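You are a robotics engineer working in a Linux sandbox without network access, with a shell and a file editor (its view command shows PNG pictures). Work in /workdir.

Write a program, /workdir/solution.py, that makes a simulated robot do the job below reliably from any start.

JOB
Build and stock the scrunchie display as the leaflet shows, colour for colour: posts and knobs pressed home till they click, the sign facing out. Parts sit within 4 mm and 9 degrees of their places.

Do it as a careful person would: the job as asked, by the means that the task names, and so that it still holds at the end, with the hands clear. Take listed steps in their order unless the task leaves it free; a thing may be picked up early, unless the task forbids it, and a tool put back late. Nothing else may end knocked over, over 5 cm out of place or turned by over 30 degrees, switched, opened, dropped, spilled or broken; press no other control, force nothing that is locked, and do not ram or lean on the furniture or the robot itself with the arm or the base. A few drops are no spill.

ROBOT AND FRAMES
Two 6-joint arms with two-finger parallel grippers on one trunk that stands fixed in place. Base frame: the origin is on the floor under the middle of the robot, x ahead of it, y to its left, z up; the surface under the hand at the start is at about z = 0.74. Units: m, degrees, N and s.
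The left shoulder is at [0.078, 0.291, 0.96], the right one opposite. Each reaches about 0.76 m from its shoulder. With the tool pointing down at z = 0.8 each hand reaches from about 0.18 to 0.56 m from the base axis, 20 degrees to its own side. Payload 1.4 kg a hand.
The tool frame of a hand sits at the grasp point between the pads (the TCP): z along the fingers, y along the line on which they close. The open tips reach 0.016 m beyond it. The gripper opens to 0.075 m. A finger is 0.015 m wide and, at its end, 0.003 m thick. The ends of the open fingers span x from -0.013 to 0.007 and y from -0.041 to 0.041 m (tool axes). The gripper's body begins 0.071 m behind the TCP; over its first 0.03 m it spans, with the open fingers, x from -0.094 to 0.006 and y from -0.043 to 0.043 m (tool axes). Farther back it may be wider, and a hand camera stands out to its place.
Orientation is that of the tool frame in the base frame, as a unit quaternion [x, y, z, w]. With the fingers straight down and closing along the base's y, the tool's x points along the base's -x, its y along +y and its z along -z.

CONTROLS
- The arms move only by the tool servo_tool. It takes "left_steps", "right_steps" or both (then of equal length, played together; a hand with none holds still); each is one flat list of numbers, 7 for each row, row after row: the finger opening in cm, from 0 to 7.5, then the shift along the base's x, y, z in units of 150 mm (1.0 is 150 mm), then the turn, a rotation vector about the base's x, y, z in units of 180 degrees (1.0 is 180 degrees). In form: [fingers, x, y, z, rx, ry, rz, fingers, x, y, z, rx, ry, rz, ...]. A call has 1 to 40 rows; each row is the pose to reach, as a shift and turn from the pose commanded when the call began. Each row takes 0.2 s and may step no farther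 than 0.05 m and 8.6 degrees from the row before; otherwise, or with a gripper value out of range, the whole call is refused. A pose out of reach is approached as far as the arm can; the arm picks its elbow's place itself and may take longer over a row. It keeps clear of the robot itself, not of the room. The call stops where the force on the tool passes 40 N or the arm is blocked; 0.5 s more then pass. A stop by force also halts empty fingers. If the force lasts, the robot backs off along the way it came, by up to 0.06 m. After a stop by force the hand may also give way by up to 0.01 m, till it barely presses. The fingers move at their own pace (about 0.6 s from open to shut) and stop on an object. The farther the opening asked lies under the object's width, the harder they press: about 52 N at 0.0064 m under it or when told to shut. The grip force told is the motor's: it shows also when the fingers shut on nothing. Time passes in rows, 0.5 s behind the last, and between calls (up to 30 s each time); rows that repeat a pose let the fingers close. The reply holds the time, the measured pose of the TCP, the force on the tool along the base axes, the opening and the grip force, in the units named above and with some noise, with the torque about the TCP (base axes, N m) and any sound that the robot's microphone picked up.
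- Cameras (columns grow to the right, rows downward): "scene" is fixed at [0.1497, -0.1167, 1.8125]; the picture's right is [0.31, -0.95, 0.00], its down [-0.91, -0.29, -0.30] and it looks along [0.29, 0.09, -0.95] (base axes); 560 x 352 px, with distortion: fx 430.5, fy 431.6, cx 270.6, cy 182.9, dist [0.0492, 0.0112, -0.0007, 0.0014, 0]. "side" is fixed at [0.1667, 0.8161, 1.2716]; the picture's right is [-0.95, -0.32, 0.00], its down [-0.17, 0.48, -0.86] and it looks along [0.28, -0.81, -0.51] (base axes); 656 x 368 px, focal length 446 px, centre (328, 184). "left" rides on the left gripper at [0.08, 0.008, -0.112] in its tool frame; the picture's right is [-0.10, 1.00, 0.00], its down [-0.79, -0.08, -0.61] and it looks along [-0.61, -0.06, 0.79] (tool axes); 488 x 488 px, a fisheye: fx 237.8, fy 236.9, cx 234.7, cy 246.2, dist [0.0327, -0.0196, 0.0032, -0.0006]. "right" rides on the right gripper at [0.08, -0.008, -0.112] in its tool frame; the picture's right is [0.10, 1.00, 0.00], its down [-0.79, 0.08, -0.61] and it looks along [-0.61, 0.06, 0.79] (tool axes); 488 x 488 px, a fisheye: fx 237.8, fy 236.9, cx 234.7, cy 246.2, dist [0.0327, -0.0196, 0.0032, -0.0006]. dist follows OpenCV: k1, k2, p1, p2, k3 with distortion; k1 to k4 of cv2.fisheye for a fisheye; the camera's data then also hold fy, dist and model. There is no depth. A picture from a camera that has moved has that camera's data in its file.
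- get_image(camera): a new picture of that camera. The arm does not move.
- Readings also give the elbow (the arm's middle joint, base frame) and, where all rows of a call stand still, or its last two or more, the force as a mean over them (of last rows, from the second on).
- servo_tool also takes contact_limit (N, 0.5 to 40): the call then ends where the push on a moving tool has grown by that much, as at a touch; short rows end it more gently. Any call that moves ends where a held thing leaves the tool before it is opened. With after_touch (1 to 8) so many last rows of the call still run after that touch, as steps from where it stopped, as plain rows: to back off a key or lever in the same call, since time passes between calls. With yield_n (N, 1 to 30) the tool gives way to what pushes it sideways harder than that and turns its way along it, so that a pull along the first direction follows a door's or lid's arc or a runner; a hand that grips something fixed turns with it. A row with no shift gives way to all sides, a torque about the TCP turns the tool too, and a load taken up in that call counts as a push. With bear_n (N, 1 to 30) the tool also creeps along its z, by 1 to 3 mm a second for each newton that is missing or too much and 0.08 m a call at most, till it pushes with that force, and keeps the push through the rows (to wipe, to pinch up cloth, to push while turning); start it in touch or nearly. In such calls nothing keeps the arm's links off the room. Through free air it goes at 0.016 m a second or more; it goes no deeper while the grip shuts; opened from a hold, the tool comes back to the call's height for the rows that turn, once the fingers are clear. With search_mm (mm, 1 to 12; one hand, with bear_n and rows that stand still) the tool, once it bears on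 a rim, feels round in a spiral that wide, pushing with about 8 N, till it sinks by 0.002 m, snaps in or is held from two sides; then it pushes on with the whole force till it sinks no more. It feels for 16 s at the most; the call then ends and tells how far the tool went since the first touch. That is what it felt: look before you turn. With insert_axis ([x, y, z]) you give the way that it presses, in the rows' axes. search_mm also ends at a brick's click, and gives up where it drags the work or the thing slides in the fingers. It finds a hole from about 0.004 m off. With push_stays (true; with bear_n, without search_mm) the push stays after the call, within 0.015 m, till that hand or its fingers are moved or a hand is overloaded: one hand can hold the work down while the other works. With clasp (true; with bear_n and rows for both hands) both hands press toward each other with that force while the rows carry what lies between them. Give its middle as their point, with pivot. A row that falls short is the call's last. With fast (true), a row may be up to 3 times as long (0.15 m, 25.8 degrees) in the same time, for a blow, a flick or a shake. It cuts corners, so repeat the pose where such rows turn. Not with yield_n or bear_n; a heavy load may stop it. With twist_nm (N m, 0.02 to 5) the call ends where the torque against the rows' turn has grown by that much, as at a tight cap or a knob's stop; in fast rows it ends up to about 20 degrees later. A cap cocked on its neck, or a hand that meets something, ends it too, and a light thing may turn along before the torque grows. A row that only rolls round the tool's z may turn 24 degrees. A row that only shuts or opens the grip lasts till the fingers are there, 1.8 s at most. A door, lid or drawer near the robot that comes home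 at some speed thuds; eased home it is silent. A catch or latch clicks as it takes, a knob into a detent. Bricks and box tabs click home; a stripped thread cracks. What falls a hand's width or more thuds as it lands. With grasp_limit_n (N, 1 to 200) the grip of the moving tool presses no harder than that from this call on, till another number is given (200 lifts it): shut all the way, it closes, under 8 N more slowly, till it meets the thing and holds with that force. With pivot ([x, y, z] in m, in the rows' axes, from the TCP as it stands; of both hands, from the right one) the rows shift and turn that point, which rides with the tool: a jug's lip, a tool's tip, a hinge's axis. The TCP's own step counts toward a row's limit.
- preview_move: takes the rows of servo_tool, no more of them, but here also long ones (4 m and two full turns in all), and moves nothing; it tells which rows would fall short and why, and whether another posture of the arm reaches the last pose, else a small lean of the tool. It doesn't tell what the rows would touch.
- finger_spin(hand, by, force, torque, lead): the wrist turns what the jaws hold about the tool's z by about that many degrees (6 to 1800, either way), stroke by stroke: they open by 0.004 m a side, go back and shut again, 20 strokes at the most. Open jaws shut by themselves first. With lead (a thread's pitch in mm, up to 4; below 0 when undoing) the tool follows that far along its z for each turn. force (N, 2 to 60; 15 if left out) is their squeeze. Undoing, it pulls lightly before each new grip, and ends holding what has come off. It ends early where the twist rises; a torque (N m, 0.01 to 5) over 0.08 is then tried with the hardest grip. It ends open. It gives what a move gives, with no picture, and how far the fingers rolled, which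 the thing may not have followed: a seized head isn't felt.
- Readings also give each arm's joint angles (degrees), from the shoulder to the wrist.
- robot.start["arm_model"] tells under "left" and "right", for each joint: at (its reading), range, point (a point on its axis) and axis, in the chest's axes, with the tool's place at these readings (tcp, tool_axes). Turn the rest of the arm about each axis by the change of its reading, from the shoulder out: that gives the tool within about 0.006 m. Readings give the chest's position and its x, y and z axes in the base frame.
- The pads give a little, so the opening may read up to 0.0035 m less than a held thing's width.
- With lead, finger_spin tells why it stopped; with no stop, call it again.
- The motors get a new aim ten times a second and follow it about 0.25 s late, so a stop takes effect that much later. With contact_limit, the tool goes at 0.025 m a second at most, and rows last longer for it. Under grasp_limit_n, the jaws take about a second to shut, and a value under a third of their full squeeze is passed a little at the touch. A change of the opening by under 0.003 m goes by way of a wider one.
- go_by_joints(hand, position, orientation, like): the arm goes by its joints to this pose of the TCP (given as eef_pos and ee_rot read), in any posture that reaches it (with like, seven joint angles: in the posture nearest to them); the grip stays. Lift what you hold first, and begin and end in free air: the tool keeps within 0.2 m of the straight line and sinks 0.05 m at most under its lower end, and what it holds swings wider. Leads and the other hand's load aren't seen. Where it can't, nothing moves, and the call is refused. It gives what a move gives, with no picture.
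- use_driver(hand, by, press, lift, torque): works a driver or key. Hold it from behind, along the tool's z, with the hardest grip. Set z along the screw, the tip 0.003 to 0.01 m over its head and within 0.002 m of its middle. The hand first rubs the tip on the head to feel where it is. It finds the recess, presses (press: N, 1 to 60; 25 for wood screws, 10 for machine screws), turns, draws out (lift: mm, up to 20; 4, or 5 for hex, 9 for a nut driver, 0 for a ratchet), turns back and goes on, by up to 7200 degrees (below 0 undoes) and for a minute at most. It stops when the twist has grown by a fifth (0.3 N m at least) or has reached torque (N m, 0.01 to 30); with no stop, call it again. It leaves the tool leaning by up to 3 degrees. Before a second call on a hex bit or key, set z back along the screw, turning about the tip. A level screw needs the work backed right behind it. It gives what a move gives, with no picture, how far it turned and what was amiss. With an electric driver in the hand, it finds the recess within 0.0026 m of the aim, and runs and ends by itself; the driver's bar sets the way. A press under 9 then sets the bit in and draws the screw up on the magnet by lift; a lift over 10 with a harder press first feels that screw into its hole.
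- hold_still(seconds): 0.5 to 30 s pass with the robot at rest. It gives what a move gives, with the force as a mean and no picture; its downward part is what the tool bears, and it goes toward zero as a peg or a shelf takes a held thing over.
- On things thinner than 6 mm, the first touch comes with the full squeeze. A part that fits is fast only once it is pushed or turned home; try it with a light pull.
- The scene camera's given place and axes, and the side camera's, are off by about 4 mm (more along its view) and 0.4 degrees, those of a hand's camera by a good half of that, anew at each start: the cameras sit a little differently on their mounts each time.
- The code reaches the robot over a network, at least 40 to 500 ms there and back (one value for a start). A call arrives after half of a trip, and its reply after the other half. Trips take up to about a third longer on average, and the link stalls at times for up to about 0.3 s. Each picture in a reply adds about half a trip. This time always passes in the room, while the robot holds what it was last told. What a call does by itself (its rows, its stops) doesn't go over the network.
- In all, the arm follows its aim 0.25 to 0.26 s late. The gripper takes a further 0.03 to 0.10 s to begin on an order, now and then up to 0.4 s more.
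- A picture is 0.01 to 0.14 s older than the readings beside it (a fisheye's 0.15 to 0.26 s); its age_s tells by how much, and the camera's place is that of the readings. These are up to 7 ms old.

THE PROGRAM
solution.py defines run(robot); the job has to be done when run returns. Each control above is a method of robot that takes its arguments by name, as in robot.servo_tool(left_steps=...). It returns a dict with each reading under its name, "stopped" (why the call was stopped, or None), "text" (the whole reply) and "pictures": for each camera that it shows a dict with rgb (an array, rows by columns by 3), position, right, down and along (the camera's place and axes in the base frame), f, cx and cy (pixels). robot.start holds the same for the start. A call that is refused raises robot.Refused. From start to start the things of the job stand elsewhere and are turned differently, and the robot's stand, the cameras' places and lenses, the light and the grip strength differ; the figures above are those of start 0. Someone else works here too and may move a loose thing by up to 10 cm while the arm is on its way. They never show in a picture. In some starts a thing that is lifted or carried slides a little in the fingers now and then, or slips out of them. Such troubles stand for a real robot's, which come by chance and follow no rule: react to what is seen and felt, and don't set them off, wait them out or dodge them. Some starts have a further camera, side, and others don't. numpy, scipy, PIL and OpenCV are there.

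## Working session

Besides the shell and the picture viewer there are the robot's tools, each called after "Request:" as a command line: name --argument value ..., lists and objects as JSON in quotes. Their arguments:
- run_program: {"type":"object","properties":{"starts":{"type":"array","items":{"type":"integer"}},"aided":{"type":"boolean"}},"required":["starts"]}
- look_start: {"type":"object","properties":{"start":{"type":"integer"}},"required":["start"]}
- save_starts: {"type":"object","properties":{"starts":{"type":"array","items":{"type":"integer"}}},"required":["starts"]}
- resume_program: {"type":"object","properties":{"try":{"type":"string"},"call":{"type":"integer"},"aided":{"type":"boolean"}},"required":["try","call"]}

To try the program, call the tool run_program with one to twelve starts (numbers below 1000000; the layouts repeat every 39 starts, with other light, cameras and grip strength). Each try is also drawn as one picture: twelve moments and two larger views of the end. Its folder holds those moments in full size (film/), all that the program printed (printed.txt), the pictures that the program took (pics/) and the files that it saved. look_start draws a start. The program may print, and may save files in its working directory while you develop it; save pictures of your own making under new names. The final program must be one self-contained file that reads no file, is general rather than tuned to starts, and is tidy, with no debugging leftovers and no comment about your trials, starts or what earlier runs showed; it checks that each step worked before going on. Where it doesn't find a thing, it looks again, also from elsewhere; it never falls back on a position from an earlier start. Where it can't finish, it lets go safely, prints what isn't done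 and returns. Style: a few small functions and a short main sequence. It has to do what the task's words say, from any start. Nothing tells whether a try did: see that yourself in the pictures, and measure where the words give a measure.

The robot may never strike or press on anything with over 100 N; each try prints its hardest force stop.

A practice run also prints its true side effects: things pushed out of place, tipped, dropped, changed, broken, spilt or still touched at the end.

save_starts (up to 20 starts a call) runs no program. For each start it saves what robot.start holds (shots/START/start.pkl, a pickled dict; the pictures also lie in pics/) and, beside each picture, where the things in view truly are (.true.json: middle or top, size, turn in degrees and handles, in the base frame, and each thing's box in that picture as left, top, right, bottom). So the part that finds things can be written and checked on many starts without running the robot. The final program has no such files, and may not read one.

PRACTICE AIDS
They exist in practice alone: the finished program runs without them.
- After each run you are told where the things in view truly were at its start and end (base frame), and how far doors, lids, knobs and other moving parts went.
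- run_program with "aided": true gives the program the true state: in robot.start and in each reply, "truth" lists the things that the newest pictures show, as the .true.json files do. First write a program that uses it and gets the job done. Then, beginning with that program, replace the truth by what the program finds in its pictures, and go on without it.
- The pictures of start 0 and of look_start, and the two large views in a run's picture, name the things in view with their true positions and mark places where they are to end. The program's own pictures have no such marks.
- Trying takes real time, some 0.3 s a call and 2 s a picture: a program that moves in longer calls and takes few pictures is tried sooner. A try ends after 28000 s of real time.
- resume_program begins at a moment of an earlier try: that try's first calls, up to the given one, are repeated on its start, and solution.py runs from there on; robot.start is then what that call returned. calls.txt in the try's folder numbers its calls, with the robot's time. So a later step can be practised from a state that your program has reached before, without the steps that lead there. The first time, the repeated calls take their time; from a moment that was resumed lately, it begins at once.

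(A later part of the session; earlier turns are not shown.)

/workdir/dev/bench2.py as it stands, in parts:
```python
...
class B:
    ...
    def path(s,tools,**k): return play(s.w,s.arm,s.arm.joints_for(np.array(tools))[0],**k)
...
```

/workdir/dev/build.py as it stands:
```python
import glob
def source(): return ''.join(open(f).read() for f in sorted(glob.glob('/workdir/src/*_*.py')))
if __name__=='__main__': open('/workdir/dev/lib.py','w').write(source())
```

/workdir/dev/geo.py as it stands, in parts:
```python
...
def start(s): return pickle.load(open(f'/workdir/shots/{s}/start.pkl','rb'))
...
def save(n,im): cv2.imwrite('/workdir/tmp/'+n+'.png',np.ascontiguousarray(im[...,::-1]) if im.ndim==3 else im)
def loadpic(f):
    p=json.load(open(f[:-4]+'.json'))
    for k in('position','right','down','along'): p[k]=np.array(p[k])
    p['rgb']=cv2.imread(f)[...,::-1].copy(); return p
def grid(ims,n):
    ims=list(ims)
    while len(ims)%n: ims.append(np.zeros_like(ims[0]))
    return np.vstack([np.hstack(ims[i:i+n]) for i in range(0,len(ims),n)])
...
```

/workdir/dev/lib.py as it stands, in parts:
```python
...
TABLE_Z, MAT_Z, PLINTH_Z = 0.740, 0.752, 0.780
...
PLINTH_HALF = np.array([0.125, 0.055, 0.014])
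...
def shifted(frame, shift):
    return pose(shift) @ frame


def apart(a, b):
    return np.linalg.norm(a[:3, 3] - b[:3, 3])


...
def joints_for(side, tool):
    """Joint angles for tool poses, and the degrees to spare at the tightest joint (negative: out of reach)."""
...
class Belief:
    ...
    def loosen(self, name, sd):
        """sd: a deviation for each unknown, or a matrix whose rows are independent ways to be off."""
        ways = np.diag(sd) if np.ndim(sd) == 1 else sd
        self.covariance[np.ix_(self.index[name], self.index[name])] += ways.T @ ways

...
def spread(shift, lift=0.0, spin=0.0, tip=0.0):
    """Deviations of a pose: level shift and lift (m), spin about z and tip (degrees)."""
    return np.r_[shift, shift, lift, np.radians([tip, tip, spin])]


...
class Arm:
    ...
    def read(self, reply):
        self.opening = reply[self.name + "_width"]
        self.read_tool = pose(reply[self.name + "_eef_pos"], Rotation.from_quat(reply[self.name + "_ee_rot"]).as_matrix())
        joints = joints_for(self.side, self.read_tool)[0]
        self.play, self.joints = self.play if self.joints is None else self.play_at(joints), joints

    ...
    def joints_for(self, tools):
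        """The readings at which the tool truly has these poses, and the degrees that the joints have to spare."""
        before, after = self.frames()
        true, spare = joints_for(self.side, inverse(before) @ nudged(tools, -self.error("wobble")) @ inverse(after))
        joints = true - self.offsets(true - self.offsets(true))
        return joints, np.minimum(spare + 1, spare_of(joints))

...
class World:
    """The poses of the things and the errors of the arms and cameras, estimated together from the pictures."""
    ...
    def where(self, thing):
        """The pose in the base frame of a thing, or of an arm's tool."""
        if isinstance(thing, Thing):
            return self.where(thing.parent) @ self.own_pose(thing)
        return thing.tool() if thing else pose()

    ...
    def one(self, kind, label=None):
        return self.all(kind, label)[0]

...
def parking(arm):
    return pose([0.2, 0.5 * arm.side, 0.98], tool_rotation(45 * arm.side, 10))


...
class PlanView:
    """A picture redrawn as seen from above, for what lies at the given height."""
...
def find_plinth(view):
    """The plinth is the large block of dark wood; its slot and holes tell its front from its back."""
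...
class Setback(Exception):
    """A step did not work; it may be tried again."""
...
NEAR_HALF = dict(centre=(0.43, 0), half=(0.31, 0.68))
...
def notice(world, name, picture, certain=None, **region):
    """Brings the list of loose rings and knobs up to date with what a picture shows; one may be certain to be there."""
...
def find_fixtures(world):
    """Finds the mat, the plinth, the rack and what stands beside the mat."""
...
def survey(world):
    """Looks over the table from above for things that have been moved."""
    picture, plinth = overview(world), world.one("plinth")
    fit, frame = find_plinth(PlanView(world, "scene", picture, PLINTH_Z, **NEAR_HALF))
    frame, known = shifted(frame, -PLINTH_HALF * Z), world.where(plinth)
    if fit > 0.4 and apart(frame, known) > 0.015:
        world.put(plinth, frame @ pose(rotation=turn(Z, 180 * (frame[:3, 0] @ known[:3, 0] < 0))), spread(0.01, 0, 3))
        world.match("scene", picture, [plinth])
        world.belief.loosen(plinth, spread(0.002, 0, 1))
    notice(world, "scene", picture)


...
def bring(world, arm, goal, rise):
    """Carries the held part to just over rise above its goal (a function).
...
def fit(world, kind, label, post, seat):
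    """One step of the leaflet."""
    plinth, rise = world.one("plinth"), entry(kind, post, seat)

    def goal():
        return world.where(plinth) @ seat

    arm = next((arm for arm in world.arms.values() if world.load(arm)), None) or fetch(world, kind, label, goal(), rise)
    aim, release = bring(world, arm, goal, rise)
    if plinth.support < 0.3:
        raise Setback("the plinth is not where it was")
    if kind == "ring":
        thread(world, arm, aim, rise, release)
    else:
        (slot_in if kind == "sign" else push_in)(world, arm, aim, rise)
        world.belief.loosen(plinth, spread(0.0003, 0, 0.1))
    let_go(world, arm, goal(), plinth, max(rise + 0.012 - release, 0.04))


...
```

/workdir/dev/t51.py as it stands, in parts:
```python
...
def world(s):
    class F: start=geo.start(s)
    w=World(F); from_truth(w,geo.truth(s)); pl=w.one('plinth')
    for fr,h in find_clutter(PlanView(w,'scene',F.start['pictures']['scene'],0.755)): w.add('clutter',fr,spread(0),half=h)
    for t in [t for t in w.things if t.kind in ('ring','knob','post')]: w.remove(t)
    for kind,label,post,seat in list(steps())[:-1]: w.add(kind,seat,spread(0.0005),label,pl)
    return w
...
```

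View /workdir/tmp/a.png

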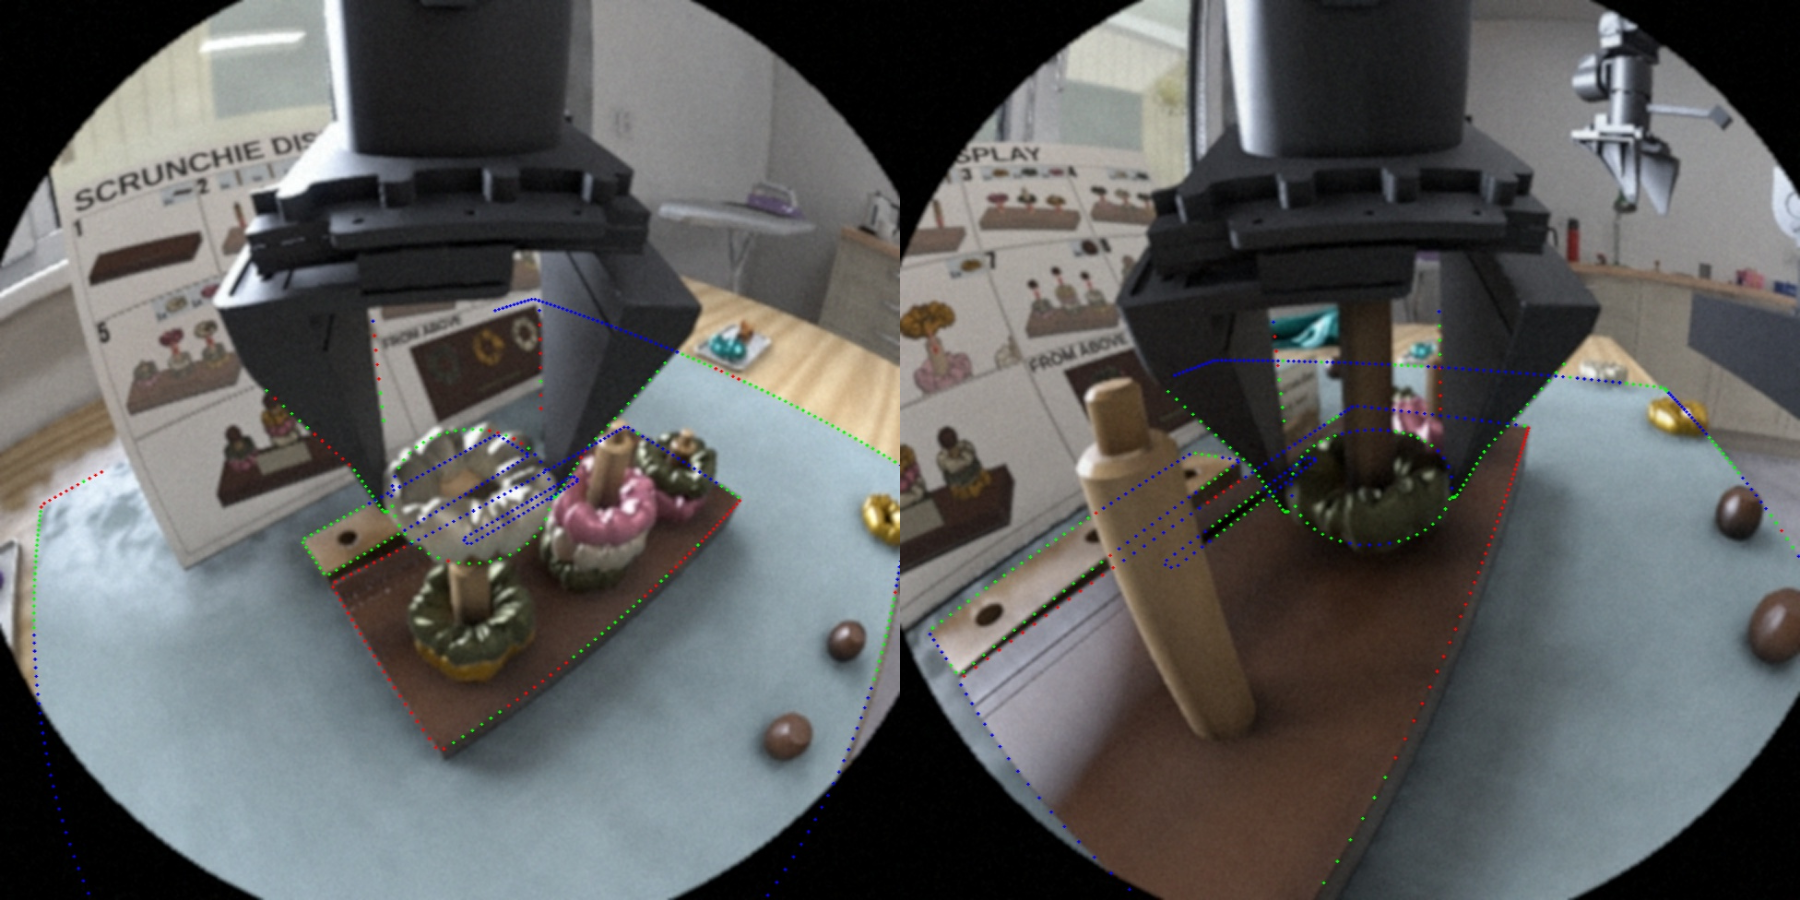

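```bash
cd /workdir; cat src/e1_move.py; grep -n "def find_plinth" -A32 src/d2_find.py; grep -n "class PlanView" -A32 src/d2_find.py
```

```text
# ---------------------------------------------------------------- moving

class Setback(Exception):
    """A step did not work; it may be tried again."""


def play(world, arm, path, **options):
    """Runs one row for each set of joint angles, leading every joint by what its friction holds it back."""
    last, start = arm.joints, arm.command
    lead, rows = joints_for(arm.side, start)[0] - last, []
    for joints in path:
        lead, last = np.clip(lead + 8 * (joints - last), -FRICTION, FRICTION), joints
        before, arm.command = arm.command, forward(arm.side, joints + lead)[0]
        way = twist_between(before, arm.command)
        count = 1 + int(np.max(np.linalg.norm(way.reshape(2, 3), axis=1) / [0.048, 0.145]))
        for k in range(1, count + 1):
            step = twist_between(start, nudged(before, way * k / count))
            rows += [100 * arm.grip, *step[:3] / 0.15, *step[3:] / np.pi]
    return servo(world, arm, rows, **options)


def servo(world, arm, rows, **options):
    reply = world.call("servo_tool", **{arm.name + "_steps": [float(value) for value in rows]}, **options)
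    arm.halted = bool(reply["stopped"])
    fell_short = "out of reach" in reply["text"] and apart(arm.command, arm.read_tool) > 0.008
    if arm.halted or fell_short or "commanded pose is now the measured" in reply["text"]:
        arm.command = arm.read_tool
    return reply


def stay(world, arm, count=1, **options):
    return servo(world, arm, [100 * arm.grip, 0, 0, 0, 0, 0, 0] * count, **options)


def relax(world, arm):
    """Stops pushing, and stays where the tool has got to."""
    play(world, arm, [arm.joints])


def set_grip(world, arm, opening, **options):
    arm.grip = opening
    return stay(world, arm, 2, **options)


def glide(world, arm, *goals, step=0.015, **options):
    """Goes in straight lines through the goals, and slows down before each."""
    tools = [arm.tool()]
    for goal in goals:
        start, way = tools[-1], twist_between(tools[-1], goal)
        count = 1 + int(max(np.linalg.norm(way[:3]) / step, np.linalg.norm(way[3:]) / 0.08))
        tools += [nudged(start, way * min(1, k / (count + 0.3))) for k in range(1, count + 3)]
    return play(world, arm, arm.joints_for(np.array(tools[1:]))[0], **options)


def arrive(world, arm, goal, tolerance=0.0015, tries=3):
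    """Takes out what the joints' friction has left between the tool and its goal; gives in to what is in the way."""
    aim = goal
    for _ in range(tries):
        miss = twist_between(arm.tool(), goal)
        if np.linalg.norm(miss * [1, 1, 0.7, 0.05, 0.05, 0.05]) < tolerance:
            return
        aim = nudged(aim, 0.7 * miss)
        if np.linalg.norm(glide(world, arm, aim)[arm.name + "_ft_force"]) > 18:
            return relax(world, arm)


def come_down(world, arm, target, height):
    """Comes down by height to where the readings should be target, with every joint arriving from the same side
    each time, so that what friction leaves of a miss is the same each time too."""
    path = joints_for(arm.side, pose(np.arange(height, -0.001, -0.0025)[:, None] * Z) @ target)[0]
    aside = path[0] + np.where(path[0] - path[-1] < -0.001, -0.5, 0.5)
    play(world, arm, [(arm.joints + path[0]) / 2, path[0], aside, aside, *path, path[-1]])


def feel_forward(world, arm, start, nose, way):
    """From where the readings are start, sets the nose on what lies 5 mm below, bears on it lightly and rubs it along way.
    Each joint is given what it yields under that push, or else the soft wrist would let the nose run off."""
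    along, down, push = (np.interp(range(23), [0, 1, 4, 18, 20], stages)[:, None] for stages in
                         ([0, 0, 0, 1, 1], [0.003, 0.006, 0.006, 0.006, 0.006], [0, 0, 4, 4, 7]))
    path = joints_for(arm.side, pose(along * way - down * Z) @ start)[0]
    tool, points, axes = forward(arm.side, path[0])
    play(world, arm, path - push * np.cross(axes, place(tool, nose) - points)[:, 2] / STIFFNESS)


def bear_down(world, arm, depth, force):
    """Goes straight down by depth, pushes there till the push has grown by force, and eases off again."""
    drops = np.arange(1, min(38, (depth + 0.002 * force) / 0.003)) * 0.003
    if not play(world, arm, joints_for(arm.side, pose(-drops[:, None] * Z) @ arm.read_tool)[0],
                contact_limit=force)["stopped"]:
        relax(world, arm)


def joint_line(arm, start, end):
    """Evenly spaced joint angles from start to end, close enough to be rows."""
    tools = forward(arm.side, np.linspace(start, end, 9))[0]
    pace = max(np.max(abs(np.linalg.norm(twist_between(a, b).reshape(2, 3), axis=1)) / [0.034, 0.11])
               for a, b in zip(tools, tools[1:]))
    return np.linspace(start, end, 2 + int(8 * pace))[1:]


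def route(world, arm, goal):
    """Joint angles along a short way to the goal that keeps well clear of everything."""
    def raised(tool, height):
        """The tool goes straight up while that is comfortable, and the shoulder lifts it the rest of the way."""
        lifts = np.linspace(0, max(0, height - tool[2, 3]), 12)
        joints, spare = arm.joints_for(pose(lifts[:, None] * Z) @ tool)
        last = np.flatnonzero(spare >= min(6, spare[0]))[-1]
        joints[last, 1] -= np.degrees((lifts[-1] - lifts[last]) / np.linalg.norm((tool[:3, 3] - arm_base(arm.side))[:2]))
        return np.clip(joints[last], JOINT_LOW + [2, 2, 10, 2, 2, 2], JOINT_HIGH - 2)

    start, ways = arm.tool(), []
    for height in (0, 0.83, 0.86, 0.89, 0.92, 0.95, 0.98, 1.02, 1.06):
        stops = [arm.joints, raised(start, height), raised(goal, height), raised(goal, 0)]
        way = np.vstack([joint_line(arm, a, b) for a, b in zip(stops, stops[1:])])
        fine = np.vstack([way, (way[1:] + way[:-1]) / 2])
        room = gaps(world, arm, fine, max(arm.opening, arm.grip), world.load(arm)).min(1)
        places = arm.tools_at(fine)[:, :3, 3]
        away = np.min([np.linalg.norm((places - end[:3, 3])[:, :2], axis=1) for end in (start, goal)], 0)
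        ways.append((np.min(room - np.minimum(0.4 * away, 0.025)), way))
        if ways[-1][0] > 0:
            break
    margin, way = max(ways, key=lambda entry: entry[0])
    if margin < -0.02:
        raise Setback("no free way for the arm")
    return way


def travel(world, arm, goal):
    """Goes through free air to the goal; where a row has fallen short, the way is planned anew from there."""
    for _ in range(3):
        way = route(world, arm, goal)
        for part in np.array_split(way, 1 + len(way) // 24):
            if stopped := play(world, arm, [*part, *[part[-1]] * 3])["stopped"]:
                raise Setback(f"the {arm.name} arm stopped on its way: {stopped}")
            if apart(arm.read_tool, forward(arm.side, part[-1])[0]) > 0.015:
                arm.command = arm.read_tool
                break
        else:
            return
    raise Setback(f"the {arm.name} arm does not get there")


def lift_clear(world, arm):
    """Goes straight up till the hand and what it holds are free of everything."""
    tools = pose(np.arange(0.02, 0.12, 0.01)[:, None] * Z) @ arm.tool()
    joints, spare = arm.joints_for(tools)
    room = np.minimum(gaps(world, arm, joints, arm.opening, world.load(arm)).min(1), 0.008)
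    glide(world, arm, tools[np.argmax(room + np.minimum(spare - 3, 0))])


def park(world, arm):
    if not parked(arm):
        travel(world, arm, parking(arm))


def make_room(world, arm):
    park(world, next(other for other in world.arms.values() if other is not arm))
107:def find_plinth(view):
108-    """The plinth is the large block of dark wood; its slot and holes tell its front from its back."""
109-    wood = np.maximum(view.likeness(WALNUT), view.likeness(WALNUT_SHEEN)) * view.on_table
110-    fit, frame = view.best_pose(wood, block_pattern(PLINTH_HALF, 0.015), np.arange(0, 180, 4))
111-    dark = np.array([[x, HOLE_Y, 0] for x in HOLE_X.values()] + [[x, SLOT_Y, 0] for x in np.linspace(-0.035, 0.035, 5)])
112-    depth = cv2.erode(view.tints[..., 2], np.ones((5, 5)))
113-    return fit, min((frame, frame @ pose(rotation=turn(Z, 180))), key=lambda way: view.at(depth, place(way, dark)).sum())
114-
115-
116-def find_rings(view):
117-    """Scrunchies: pleats all the way round, one colour, a hole, and bare ground about them."""
118-    slopes = np.dstack([cv2.Sobel(view.tints[..., 2], -1, *order, scale=1 / 8) for order in ((0, 1), (1, 0))])
119-    pleats = abs(np.einsum("kijc,kc->kij", view.around(slopes, 0.0175, 36), np.float32(np.cross(Z, spokes(36))[:, :2])))
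120-    pleats = np.sort(pleats.reshape(6, 6, *view.shows.shape).mean(1), 0)[:3].mean(0)
121-    weights = np.float32([1, 2.5, 0.5])
122-    soft = cv2.GaussianBlur(view.tints, (0, 0), 1.0) * weights
123-    tube = view.around(soft, 0.018)
124-    tint = tube.mean(0)
125-    mottle = np.linalg.norm((tube - tint)[..., :2], axis=-1).mean(0)
126-    rim = np.sort(np.linalg.norm(view.around(soft, 0.034) - tint, axis=-1), 0)[2:8].mean(0)
127-    score = np.sqrt(pleats) * (rim + 0.3 * np.linalg.norm(soft - tint, axis=-1)) / (mottle + 0.1)
128-    misfits = np.stack([unlike(tint / weights, known) for known in RING_TINTS.values()], -1)
129-    score *= ramp(view.around(view.bare, 0.038).mean(0), 0.3, 0.75) * ramp(misfits.min(-1), 3, 1.5)
130-    return [(sure, view.points[cell], "ring", list(RING_TINTS)[misfits[cell].argmin()])
131-            for sure, cell in view.peaks(score, 0.2, RING_R)]
132-
133-
134-def find_knobs(view):
135-    """Knobs: small round patches of dark wood that stand out from the ground on every side."""
136-    soft = cv2.GaussianBlur(view.tints, (0, 0), 1.0)
137-    inside = view.around(soft, 0.007).mean(0)
138-    outside = view.around(soft, 0.02)
139-    rim = np.sort(outside[..., 2] - inside[..., 2] + abs(outside[..., 0] - inside[..., 0]), 0)[1:6].mean(0)
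31:class PlanView:
32-    """A picture redrawn as seen from above, for what lies at the given height."""
33-
34-    def __init__(self, world, name, picture, height, centre=(0.5, 0), half=(0.4, 0.72)):
35-        camera, mat = world.camera(name, picture), world.where(world.one("mat"))
36-        hidden, tints = world.hidden(name, picture), tints_of(picture)
37-        page = lattice([-1], *[np.linspace(-1, 1, 6)] * 2).reshape(-1, 3) * LEAFLET_HALF
38-        cover(hidden, project(picture, camera, place(mat @ LEAFLET_ON_MAT, page)))
39-        pixels = project(picture, camera,
40-                         place(mat, lattice(np.linspace(-1, 0.25, 60), np.linspace(-1, 1, 120), [1]) * MAT_HALF))
41-        seen = sample(tints, pixels)[sample(hidden, pixels, 1) == 0]
42-        if len(seen):
43-            seen = seen[seen[:, 0] <= np.median(seen[:, 0])]
44-            tints -= np.median(seen[seen[:, 2] >= np.median(seen[:, 2])], 0)
45-        else:
46-            hidden[:] = 1  # without the mat, no colour can be judged
47-
48-        self.points = lattice(*[np.arange(mid - reach, mid + reach, CELL) for mid, reach in zip(centre, half)], [height])
49-        pixels, local = project(picture, camera, self.points), place(inverse(mat), self.points)
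50-        self.tints = sample(tints, pixels)
51-        self.shows = np.float32((sample(hidden, pixels, 1) == 0) & ~behind_stand(self.points, camera))
52-        self.on_mat = np.all(abs(local[..., :2]) < MAT_HALF[:2], -1)
53-        self.on_table = (local[..., 0] > -MAT_HALF[0] - 0.015) & (unit(camera[:3, 3] - self.points)[..., 2] > 0.6)
54-        self.bare = ramp(np.where(self.on_mat, unlike(self.tints, (0, 0, -0.15), 0.5),
55-                                  unlike(self.tints, PALE_WOOD, 0.5)), 2, 1.2)
56-
57-    def at(self, image, points):
58-        return sample(image, (points[None, :, 1::-1] - self.points[0, 0, 1::-1]) / CELL)[0]
59-
60-    def likeness(self, tint):
61-        return ramp(unlike(self.tints, tint), 2.2, 1.2)
62-
63-    def around(self, image, radius, count=16):
```

```bash
cd /workdir; ls runs | tail -45 | tr '\n' ' '; echo; for r in $(ls runs | tail -45); do echo -n "$r:$(ls runs/$r/pics/*scene.png 2>/dev/null | xargs -n1 basename | cut -c1-3 | tr '\n' ',') "; done; nproc
```

```text
029_start25 029_start35 030_start25 031_start24 031_start25 032_start63 032_start64 033_start25 033_start64 034_start107 034_start117 036_start107 036_start5 037_start107 037_start5 038_start107 038_start5 039_start119 039_start153 040_start116 040_start87 041_start146 041_start156 041_start86 041_start88 044_start146 045_start146 046_start127 046_start185 047_start127 047_start146 048_start245 048_start249 049_start250 049_start253 050_start246 050_start251 050_start254 050_start257 051_start247 051_start252 051_start255 051_start260 051_start264 051_start266 
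029_start25:000,005,042,292,399,401,432,434,464,466, 029_start35:000,005,045, 030_start25: 031_start24:000,005,044,451,453,455,457, 031_start25:000,005,044,421,423,425,427, 032_start63:000,005,045,147,245, 032_start64:000,005,044,467,595,597,628,630,659,661, 033_start25:000,005,044, 033_start64:000,005,044, 034_start107:000,005,046,592,613,615,646,648,677,679,708,710, 034_start117:000,005,044,505,514,523,532,541, 036_start107:000,005,046, 036_start5:000,005,046,326, 037_start107:000,005,046, 037_start5:000,005,046, 038_start107:000,005,046, 038_start5:000,005,046, 039_start119:000,005,045, 039_start153:000,005,046,442, 040_start116:000,005,044, 040_start87:000,005,045, 041_start146:000,005,046,223,317,405,495, 041_start156:000,005,060,170,255,348,441, 041_start86:000,005,045, 041_start88:000,005,045,169,268,366,461, 044_start146: 045_start146: 046_start127:000,005,045,166,748,750,752, 046_start185:000,005,045,493,587,610, 047_start127:000,005,045, 047_start146:000,005,046,269, 048_start245:000,005,045,591,654,699,751, 048_start249:000,005,044, 049_start250:000,005,045,212, 049_start253:000,005,044,301, 050_start246:000,005,044, 050_start251:000,005,044, 050_start254:000,005,044, 050_start257:000,005,045, 051_start247:000,005,044, 051_start252:000,005,045,388,421,452,483,514, 051_start255:000,005,044,191, 051_start260:000,005,044, 051_start264:000,005,045, 051_start266:000,005,044, 2basename: missing operand
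Try 'basename --help' for more information.
basename: missing operand
Try 'basename --help' for more information.
basename: missing operand
Try 'basename --help' for more information.
```

```bash
cd /workdir/dev; export OMP_NUM_THREADS=1; grep -n "def parking" -A10 ../src/d1_plan.py; cat > e84.py <<'E'
import geo, glob, os, lib
from lib import *
class R: start=geo.start(252)
for run in sorted(glob.glob('/workdir/runs/0[2-5]*')):
    F=sorted(glob.glob(run+'/pics/*scene.png'))
    late=[f for f in F if int(os.path.basename(f)[:3])>200]
    if not late or not os.path.exists(run+'/pics/005_scene.png'): continue
    w=World(R)
    for arm in w.arms.values(): arm.joints=arm.joints_for(parking(arm))[0]
    p=geo.loadpic(run+'/pics/005_scene.png')
    lib.views=lambda w:iter([('scene',p)])
    try: find_fixtures(w)
    except Setback as e: print(run,e); continue
    pl=w.one('plinth'); out=[]
    for f in late[:1]+late[-1:]:
        q=geo.loadpic(f)
        fit,frame=find_plinth(PlanView(w,'scene',q,PLINTH_Z,**NEAR_HALF))
        out.append(f"{os.path.basename(f)[:3]} fit {fit:.2f} off {1000*apart(shifted(frame,-PLINTH_HALF*Z),w.where(pl)):.1f}")
    print(os.path.basename(run),*out,sep=' | ')
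E
timeout 550 python e84.py
```

```text
211:def parking(arm):
212-    return pose([0.2, 0.5 * arm.side, 0.98], tool_rotation(45 * arm.side, 10))
213-
214-
215-def parked(arm):
216-    return apart(arm.tool(), parking(arm)) < 0.06
027_start35 | 218 fit 0.83 off 4.9 | 586 fit 0.83 off 3.0
027_start6 | 340 fit 0.56 off 1.1 | 450 fit 0.57 off 1.1
029_start25 | 292 fit 0.57 off 4.8 | 466 fit 0.59 off 4.8
031_start24 | 451 fit 0.56 off 2.6 | 457 fit 0.56 off 0.6
031_start25 | 421 fit 0.59 off 4.7 | 427 fit 0.58 off 4.7
032_start63 | 245 fit 0.67 off 1.3 | 245 fit 0.67 off 1.3
032_start64 | 467 fit 0.64 off 4.8 | 661 fit 0.66 off 2.8
034_start107 | 592 fit 0.62 off 0.2 | 710 fit 0.62 off 0.2
034_start117 | 505 fit 0.62 off 1.0 | 541 fit 0.61 off 1.0
036_start5 | 326 fit 0.82 off 1.2 | 326 fit 0.82 off 1.2
039_start153 | 442 fit 0.64 off 2.4 | 442 fit 0.64 off 2.4
041_start146 | 223 fit 0.78 off 0.0 | 495 fit 0.78 off 0.0
041_start156 | 255 fit 0.84 off 2.1 | 441 fit 0.84 off 2.1
041_start88 | 268 fit 0.88 off 1.2 | 461 fit 0.87 off 1.2
046_start127 | 748 fit 0.66 off 2.0 | 752 fit 0.66 off 2.0
046_start185 | 493 fit 0.58 off 1.6 | 610 fit 0.61 off 1.6
047_start146 | 269 fit 0.79 off 0.0 | 269 fit 0.79 off 0.0
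048_start245 | 591 fit 0.57 off 1.1 | 751 fit 0.57 off 1.1
049_start250 | 212 fit 0.66 off 1.5 | 212 fit 0.66 off 1.5
049_start253 | 301 fit 0.52 off 2.2 | 301 fit 0.52 off 2.2
051_start252 | 388 fit 0.59 off 0.5 | 514 fit 0.59 off 0.5
```

```bash
cd /workdir/runs; python - <<'E'
import re,glob,collections,numpy as np
V=collections.defaultdict(list)
for f in sorted(glob.glob('0[3-4]*/trace.txt')):
    last=None
    L=open(f).read().split('\n')
    for l in L:
        for k,s,v in re.findall(r'(rin|kno|pos|sig|pli) (\d\.\d\d)/(\d\.\d)',l):
            if k=='pli' and float(v)<0.25: continue
            n=l.split()[0]
            V[k].append((f[:-10],n,float(s),float(v)))
for k,v in V.items():
    best={}
    for r,n,s,i in v: best[r,n]=max(best.get((r,n),(0,0)),(s,i))
    a=np.array([x[0] for x in best.values()])
    print(k,len(a),np.percentile(a,[0.5,1,2,5,10,50]).round(2))
    if k in('rin','pli'): print(sorted([(x,key) for key,x in best.items()])[:25])
E
```

```text
pli 2086 [0.42 0.47 0.5  0.57 0.61 0.75]
[((0.15, 0.8), ('041_start156', '52')), ((0.16, 0.9), ('041_start156', '49')), ((0.23, 0.8), ('041_start156', '57')), ((0.24, 0.6), ('041_start156', '28')), ((0.28, 0.4), ('039_start153', '407')), ((0.3, 0.3), ('048_start245', '390')), ((0.31, 0.3), ('039_start119', '426')), ((0.35, 0.4), ('046_start185', '587')), ((0.41, 0.3), ('039_start119', '410')), ((0.41, 0.5), ('032_start64', '523')), ((0.42, 0.4), ('040_start116', '512')), ((0.42, 0.6), ('047_start146', '184')), ((0.43, 0.4), ('048_start245', '539')), ((0.45, 0.6), ('041_start86', '116')), ((0.46, 0.3), ('048_start245', '398')), ((0.46, 0.3), ('048_start249', '370')), ((0.46, 0.3), ('048_start249', '417')), ((0.46, 0.4), ('039_start153', '618')), ((0.46, 0.7), ('041_start86', '113')), ((0.46, 0.8), ('047_start146',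 '230')), ((0.47, 0.3), ('034_start107', '470')), ((0.47, 0.4), ('048_start245', '644')), ((0.47, 0.5), ('040_start116', '544')), ((0.48, 0.3), ('032_start64', '88')), ((0.48, 0.3), ('046_start185', '433'))]
pos 611 [0.18 0.19 0.19 0.22 0.24 0.78]
rin 1033 [0.61 0.64 0.68 0.71 0.73 0.79]
[((0.0, 1.0), ('049_start250', '171')), ((0.09, 1.0), ('049_start253', '253')), ((0.14, 1.0), ('032_start63', '201')), ((0.56, 0.4), ('048_start249', '333')), ((0.6, 0.3), ('032_start64', '273')), ((0.61, 0.4), ('039_start119', '282')), ((0.61, 0.5), ('046_start185', '275')), ((0.63, 0.4), ('048_start249', '306')), ((0.63, 1.0), ('031_start24', '268')), ((0.63, 1.0), ('039_start119', '288')), ((0.64, 0.2), ('032_start64', '238')), ((0.64, 0.3), ('031_start25', '244')), ((0.64, 0.4), ('032_start64', '337')), ((0.64, 1.0), ('031_start24', '265')), ((0.65, 0.3), ('040_start87', '222')), ((0.66, 1.0), ('034_start107', '201')), ((0.67, 0.5), ('041_start86', '230')), ((0.67, 1.0), ('034_start107', '252')), ((0.67, 1.0), ('034_start107', '318')), ((0.68, 0.2), ('049_start250', '288')), ((0.68, 0.4), ('034_start107', '275')), ((0.68, 0.4), ('039_start153', '279')), ((0.68, 0.4), ('046_start127', '309')), ((0.68, 1.0), ('048_start249', '310')), ((0.68, 1.0), ('048_start249', '313'))]
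kno 660 [0.   0.01 0.63 0.72 0.75 0.84]
sig 185 [0.56 0.57 0.6  0.69 0.72 0.81]
```

```bash
cd /workdir/runs; head -42 041_start156/trace.txt | cut -c1-230; cat 041_start156/printed.txt; grep -l "plinth is not where" */printed.txt
```

```text
  7     left [-0.5 13.6  5.8][ 1.2 -0.5 -0.9] mat 0.55/0.5 
 10     left [ -6.  -24.   -5.2][-1.7 -2.3  3.5] mat 0.80/0.3 
 13     left [ 1.5  2.1 -0.8][ 0.3 -0.   0.5] mat 0.71/0.3 
 16     left [-0.3  0.1 -1.2][0.6 0.4 0.5] mat 0.12/0.5 
 16     left  mat 0.68/0.5  pli 0.69/0.9 
 16 sightings ['gold 2.41 0.270,0.362', 'pink 1.31 0.376,0.302']
 19     left [ 9.7 12.3 -1.7][-1.4 -0.4 -0.8] mat 0.81/0.7  pli 0.82/0.9  rac 0.74/0.8 
 22     left [10.1  8.1 -2.6][-0.2 -0.1 -1. ] mat 0.80/0.7  pli 0.79/0.9  rac 0.76/0.9 
 25     left [ 8.4 -0.9 -1.7][-0.9 -1.2 -1.3] mat 0.84/0.2  pli 0.85/0.9  rac 0.72/0.6 
 28     left [2.5 3.9 0.5][ 0.2  0.  -0.1] mat 0.17/0.4  pli 0.24/0.6  rac 0.59/1.0 
 28 tell_posts [[-9.0, -12.0, -19.0], [-12.0, -18.0, -27.0], [-13.0, -15.0, -24.0]]
 32     right [24.4 18.4  1.7][-0.  -1.1  2. ] mat 0.81/0.7  pli 0.85/0.7  rac 0.76/0.5 
 35     right [-7.1 -3.8 -2.1][-0.5  0.2 -0.4] mat 0.83/0.6  pli 0.77/1.0  rac 0.80/0.7 
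 38     right [-0.8  1.  -0.2][-0.1 -0.2  0.3] mat 0.75/0.2  pli 0.85/0.9  rac 0.72/0.9 
 41     right [-1.   1.6 -0.5][ 0.3 -0.1  0.1] mat 0.79/0.4  pli 0.78/0.6  rac 0.76/1.0 
 41 tell_posts [[20.0, 28.0, 22.0], [16.0, 7.0, 0.0], [19.0, 29.0, 37.0]]
 45 sightings ['gold 1.73 0.262,0.350', 'gold 1.37 0.300,-0.148', 'pink 1.25 0.518,0.212', 'pink 1.03 0.368,0.282', 'green 0.90 0.458,-0.054', 'green 0.90 0.362,-0.056', 'knob 0.81 0.422,-0.254', 'knob 0.79 0.392,-0.378', 'cream 0
 45 plan_move post short at [0.531 0.097 0.772] cost 2.9 left tilt 20 direct
 49     left [3.1 1.9 1.2][ 0.6 -1.1 -0.4] mat 0.18/0.2  pli 0.16/0.9  rac 0.65/0.8 
 49     left  pos 0.49/0.8 [-0.9 -0.4  0.2][ 0.1 -0.   0. ] 
 49 sightings []
 52     left [1.9 1.9 0.8][ 0.3 -0.5  0.2] mat 0.02/0.2  pli 0.15/0.8  rac 0.63/0.7 
 52     left  pos 0.61/0.5 [ 0.1 -0.2  0.1][ 0.  -0.1  0. ] 
 54   servo left {'grasp_limit_n': 200} stopped  heard None w 0.014 F [-1.6, -0.3, 0.3] []
 57     left [-0.7 -1.1 -3.7][ 0.4  0.2 -0. ] mat 0.33/0.3  pli 0.23/0.8  rac 0.58/0.6 
 57     left  pos 0.46/0.3 [-0.2  0.1  0.1][ 0.1 -0.1  0. ] 
 57     left  pos 0.44/0.3 [-0.3  0.1  1.4][ 0.1 -0.4 -0. ] 
 60     left [ 3.  -4.  -1.5][ 0.4 -0.5  0.1] mat 0.76/0.3  pli 0.67/0.8  rac 0.79/0.7 
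 60     left  pos 0.15/0.5 [-0.1 -0.  -0.1][ 0.1 -0.1  0. ] 
 60     left  pos 0.23/0.6 [ 0.1 -0.8 -4. ][-0.2 -0.3 -0. ] 
 61 come_down [-1.2  1.3  3.6] rot [0.  0.1 0.2] pass 0
 63     left [ 2.7  1.6 -1.2][ 0.6 -0.3 -0. ] mat 0.76/0.3  pli 0.63/0.7  rac 0.76/0.7 
 63     left  pos 0.31/0.5 [-0.  -0.3 -0.2][ 0.  -0.2 -0. ] 
 63     left  pos 0.31/0.5 [-0.  -0.4 -0.2][-0.  -0.2 -0. ] 
 64 come_down [1.7 2.5 2.9] rot [ 0.4 -0.   0.2] pass 0
 65 come_down [0.9 0.3 4.8] rot [-0.1  0.1  0.1] pass 0
 66 feel_forward [ 2.   1.1 -5.7] rot [ 0.1 -0.4  0. ] pass 0
 67   servo left {'contact_limit': 17} stopped the commanded pose now lies on the  heard None w 0.014 F [0.2, 0.9, 1.2] []
 67 bear_down [ 1.9 -0.6 -5.7] rot [-0.4 -0.6 -0.2] pass 0
 68   servo left {'contact_limit': 28} stopped the commanded pose now lies on the  heard None w 0.014 F [-0.7, -0.1, 0.9] []
 68 bear_down [ 32.8 -35.4 -28. ] rot [-7.2 -6.3 -0.4] pass 0
 69 come_down [-0.2  2.4  2.9] rot [ 0.6  0.2 -0. ] pass 0
132 Setback: the post does not go in
209 Setback: the post does not go in
296 Setback: the post does not go in
385 Setback: the post does not go in
477 Setback: the post does not go in
calls 477 real 1775
051_start252/printed.txt
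```

```bash
cd /workdir; python - <<'E'
p='src/f_job.py'; s=open(p).read()
old='''    if plinth.support < 0.3:
        raise Setback("the plinth is not where it was")
'''
new='''    if plinth.support < 0.3:  # it has been moved, or its edges show too faintly from here
        if not survey(world):
            raise Setback("the plinth is not to be seen")
        aim, release = bring(world, arm, goal, rise)
'''
assert old in s; open(p,'w').write(s.replace(old,new))
p='src/e2_watch.py'; s=open(p).read()
old='''    """Looks over the table from above for things that have been moved."""'''
new='''    """Looks over the table from above for things that have been moved, and tells whether the plinth was seen."""'''
assert old in s; s=s.replace(old,new)
old='''        world.belief.loosen(plinth, spread(0.002, 0, 1))
    notice(world, "scene", picture)
'''
assert old in s; s=s.replace(old,old+"    return fit > 0.4\n")
open(p,'w').write(s)
E
cd dev; python build.py; cp lib.py ../solution.py; diff ../solution.py ../bak/sol_050.py; cp ../solution.py ../bak/sol_052.py
```

```text
1281c1281
<     """Looks over the table from above for things that have been moved, and tells whether the plinth was seen."""
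---
>     """Looks over the table from above for things that have been moved."""
1290d1289
<     return fit > 0.4
1688,1691c1687,1688
<     if plinth.support < 0.3:  # it has been moved, or its edges show too faintly from here
<         if not survey(world):
<             raise Setback("the plinth is not to be seen")
<         aim, release = bring(world, arm, goal, rise)
---
>     if plinth.support < 0.3:
>         raise Setback("the plinth is not where it was")
```

Request:
run_program --starts '[252,261]'

```text
start 252: the program ran to its end; ended at 1015 s after 552 calls; force stops 0; side effects: none; picture: runs/053_start252/film.png
truly, at the start (base frame, m): display plinth middle [0.421, -0.014, 0.766], turned 85.0 degrees; pink sample scrunchie middle [0.242, 0.309, 0.762], turned -157.0 degrees; green sample scrunchie middle [0.463, -0.201, 0.762], turned 116.0 degrees; green sample scrunchie middle [0.257, 0.11, 0.762], turned -178.0 degrees; cream sample scrunchie middle [0.275, -0.377, 0.762], turned -137.0 degrees; pink sample scrunchie middle [0.362, 0.384, 0.75], turned 59.0 degrees; gold sample scrunchie middle [0.228, -0.245, 0.762], turned -144.0 degrees; gold sample scrunchie middle [0.357, 0.282, 0.762], turned -86.0 degrees; green sample scrunchie middle [0.409, -0.36, 0.762], turned 19.0 degrees; cream sample scrunchie middle [0.333, 0.213, 0.762], turned 179.0 degrees; name sign middle [0.517, -0.145, 0.778], turned -90.0 degrees; short post middle [0.517, 0.02, 0.79], turned -90.0 degrees; post knob middle [0.25, -0.008, 0.764], turned -47.0 degrees; tall post middle [0.517, -0.04, 0.81], turned -90.0 degrees; post knob middle [0.239, -0.09, 0.764], turned -12.0 degrees; medium post middle [0.517, 0.08, 0.8], turned -90.0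 degrees
truly, at the end (base frame, m): display plinth middle [0.421, -0.014, 0.766], turned 85.0 degrees; pink sample scrunchie middle [0.406, -0.013, 0.829], turned 0.0 degrees; green sample scrunchie middle [0.411, 0.067, 0.809], turned 143.0 degrees; green sample scrunchie middle [0.405, -0.013, 0.79], turned -164.0 degrees; cream sample scrunchie middle [0.406, -0.013, 0.809], turned -50.0 degrees; pink sample scrunchie middle [0.397, -0.093, 0.79], turned -45.0 degrees; gold sample scrunchie middle [0.405, -0.012, 0.848], turned 122.0 degrees; gold sample scrunchie middle [0.411, 0.066, 0.79], turned 149.0 degrees; green sample scrunchie middle [0.398, -0.093, 0.809], turned 96.0 degrees; cream sample scrunchie middle [0.412, 0.068, 0.829], turned 164.0 degrees; name sign middle [0.458, -0.018, 0.792], turned 85.0 degrees; short post middle [0.398, -0.092, 0.798], turned -133.0 degrees; post knob middle [0.405, -0.013, 0.877], turned -73.0 degrees; tall post middle [0.405, -0.013, 0.818], turned -93.0 degrees; post knob middle [0.412, 0.067, 0.857], turned -48.0 degrees; medium post middle [0.412, 0.067, 0.808], turned -95.0 degrees

start 261: the program ran to its end; ended at 837 s after 465 calls; force stops 0; side effects: none; picture: runs/053_start261/film.png
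truly, at the start (base frame, m): display plinth middle [0.386, 0.106, 0.766], turned 178.0 degrees; pink sample scrunchie middle [0.258, 0.434, 0.757], turned -71.0 degrees; green sample scrunchie middle [0.598, -0.228, 0.762], turned 133.0 degrees; green sample scrunchie middle [0.451, 0.477, 0.75], turned 76.0 degrees; cream sample scrunchie middle [0.288, -0.152, 0.762], turned -6.0 degrees; pink sample scrunchie middle [0.407, 0.285, 0.762], turned 150.0 degrees; gold sample scrunchie middle [0.438, -0.284, 0.762], turned 83.0 degrees; gold sample scrunchie middle [0.519, 0.384, 0.762], turned 83.0 degrees; green sample scrunchie middle [0.348, -0.331, 0.75], turned 100.0 degrees; cream sample scrunchie middle [0.512, 0.229, 0.762], turned 96.0 degrees; name sign middle [0.564, -0.059, 0.778], turned -89.0 degrees; short post middle [0.562, 0.106, 0.79], turned -89.0 degrees; post knob middle [0.473, -0.058, 0.764], turned -51.0 degrees; tall post middle [0.562, 0.046, 0.81], turned -89.0 degrees; post knob middle [0.276, -0.037, 0.764], turned 74.0 degrees; medium post middle [0.561, 0.166, 0.8], turned -89.0 degrees
truly, at the end (base frame, m): display plinth middle [0.386, 0.106, 0.766], turned 178.0 degrees; pink sample scrunchie middle [0.464, 0.085, 0.79], turned 178.0 degrees; green sample scrunchie middle [0.384, 0.089, 0.79], turned -141.0 degrees; green sample scrunchie middle [0.426, 0.123, 0.795], turned 125.0 degrees; cream sample scrunchie middle [0.385, 0.091, 0.809], turned -29.0 degrees; pink sample scrunchie middle [0.407, 0.285, 0.762], turned 150.0 degrees; gold sample scrunchie middle [0.304, 0.092, 0.79], turned 169.0 degrees; gold sample scrunchie middle [0.519, 0.384, 0.762], turned 83.0 degrees; green sample scrunchie middle [0.465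, 0.085, 0.809], turned 51.0 degrees; cream sample scrunchie middle [0.512, 0.229, 0.762], turned 96.0 degrees; name sign middle [0.564, -0.059, 0.778], turned -89.0 degrees; short post middle [0.465, 0.087, 0.798], turned -111.0 degrees; post knob middle [0.473, -0.058, 0.764], turned -51.0 degrees; tall post middle [0.385, 0.09, 0.818], turned -92.0 degrees; post knob middle [0.276, -0.037, 0.764], turned 74.0 degrees; medium post middle [0.305, 0.093, 0.808], turned -123.0 degrees
Setback: the part has slipped out of the fingers
Setback: no such ring is to be seen
Setback: no such ring is to be seen
Setback: no such ring is to be seen
Setback: no such ring is to be seen
Setback: no such ring is to be seen
Setback: no such ring is to be seen
Not done: green ring for the medium post
Not done: pink ring for the tall post
Not done: cream ring for the medium post
Not done: gold ring for the tall post
Not done: knob for the short post
Not done: knob for the tall post
Not done: knob for the medium post
Not done: sign
```

```bash
cd /workdir/dev; export OMP_NUM_THREADS=1; cat > e85.py <<'E'
from geo import *
import os
F=sorted(glob.glob('/workdir/runs/053_start261/pics/*.png'))
names=[os.path.basename(f)[:-4] for f in F]
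print(names[55:])
k=[i for i,n in enumerate(names) if 'scene' in n and int(n[:3])>100][0]
ims=[]
for f in F[k-5:k+7]:
    im=cv2.imread(f)[:,:,::-1]
    im=cv2.resize(im[60:220,170:330],(420,420),interpolation=cv2.INTER_CUBIC) if 'scene' in f else cv2.resize(im,(420,420))[::-1,::-1].copy()
    cv2.putText(im,os.path.basename(f),(5,20),0,0.6,(255,0,0),2); ims.append(im)
save('a',grid(ims,4))
E
python e85.py; awk '$4=="get_image"{printf "%s ",$1}' ../runs/053_start261/calls.txt
```

```text
['251_right', '254_right', '258_right', '263_right', '266_right', '269_right', '276_right', '279_right', '282_right', '288_right', '293_right', '296_right', '299_right', '305_right', '309_right', '312_right', '319_right', '323_right', '328_scene', '332_left', '335_left', '338_left', '342_left', '347_right', '350_right', '353_right', '357_right', '360_scene', '362_scene', '365_left', '368_left', '371_left', '374_left', '379_right', '382_right', '385_right', '388_right', '391_scene', '393_scene', '396_left', '399_left', '402_left', '405_left', '410_right', '413_right', '416_right', '419_right', '422_scene', '424_scene', '427_left', '430_left', '433_left', '436_left', '441_right', '444_right', '447_right', '450_right', '453_scene', '455_scene', '458_left', '461_left', '464_left', '467_left', '471_right', '475_right', '478_right', '481_right', '484_scene', '486_scene', '489_left', '492_left', '495_left', '498_left', '502_right', '505_right', '509_right', '512_right']
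4 7 10 13 16 20 23 26 29 33 37 40 45 48 51 59 62 65 71 74 77 84 87 90 98 101 104 112 116 119 127 130 133 136 140 143 146 152 155 158 167 170 173 180 183 186 194 198 201 204 212 215 218 222 226 229 232 238 241 244 250 254 257 260 266 269 272 279 283 287 291 294 297 300 305 308 311 314 317 319 322 325 328 331 335 338 341 344 347 349 352 355 358 361 365 368 371 374 377 379 382 385 388 391 395 398 401 404 407 409 412 415 418 421 425 428 431 434 437 439 442 445 448 451 455 458 461 464 
```

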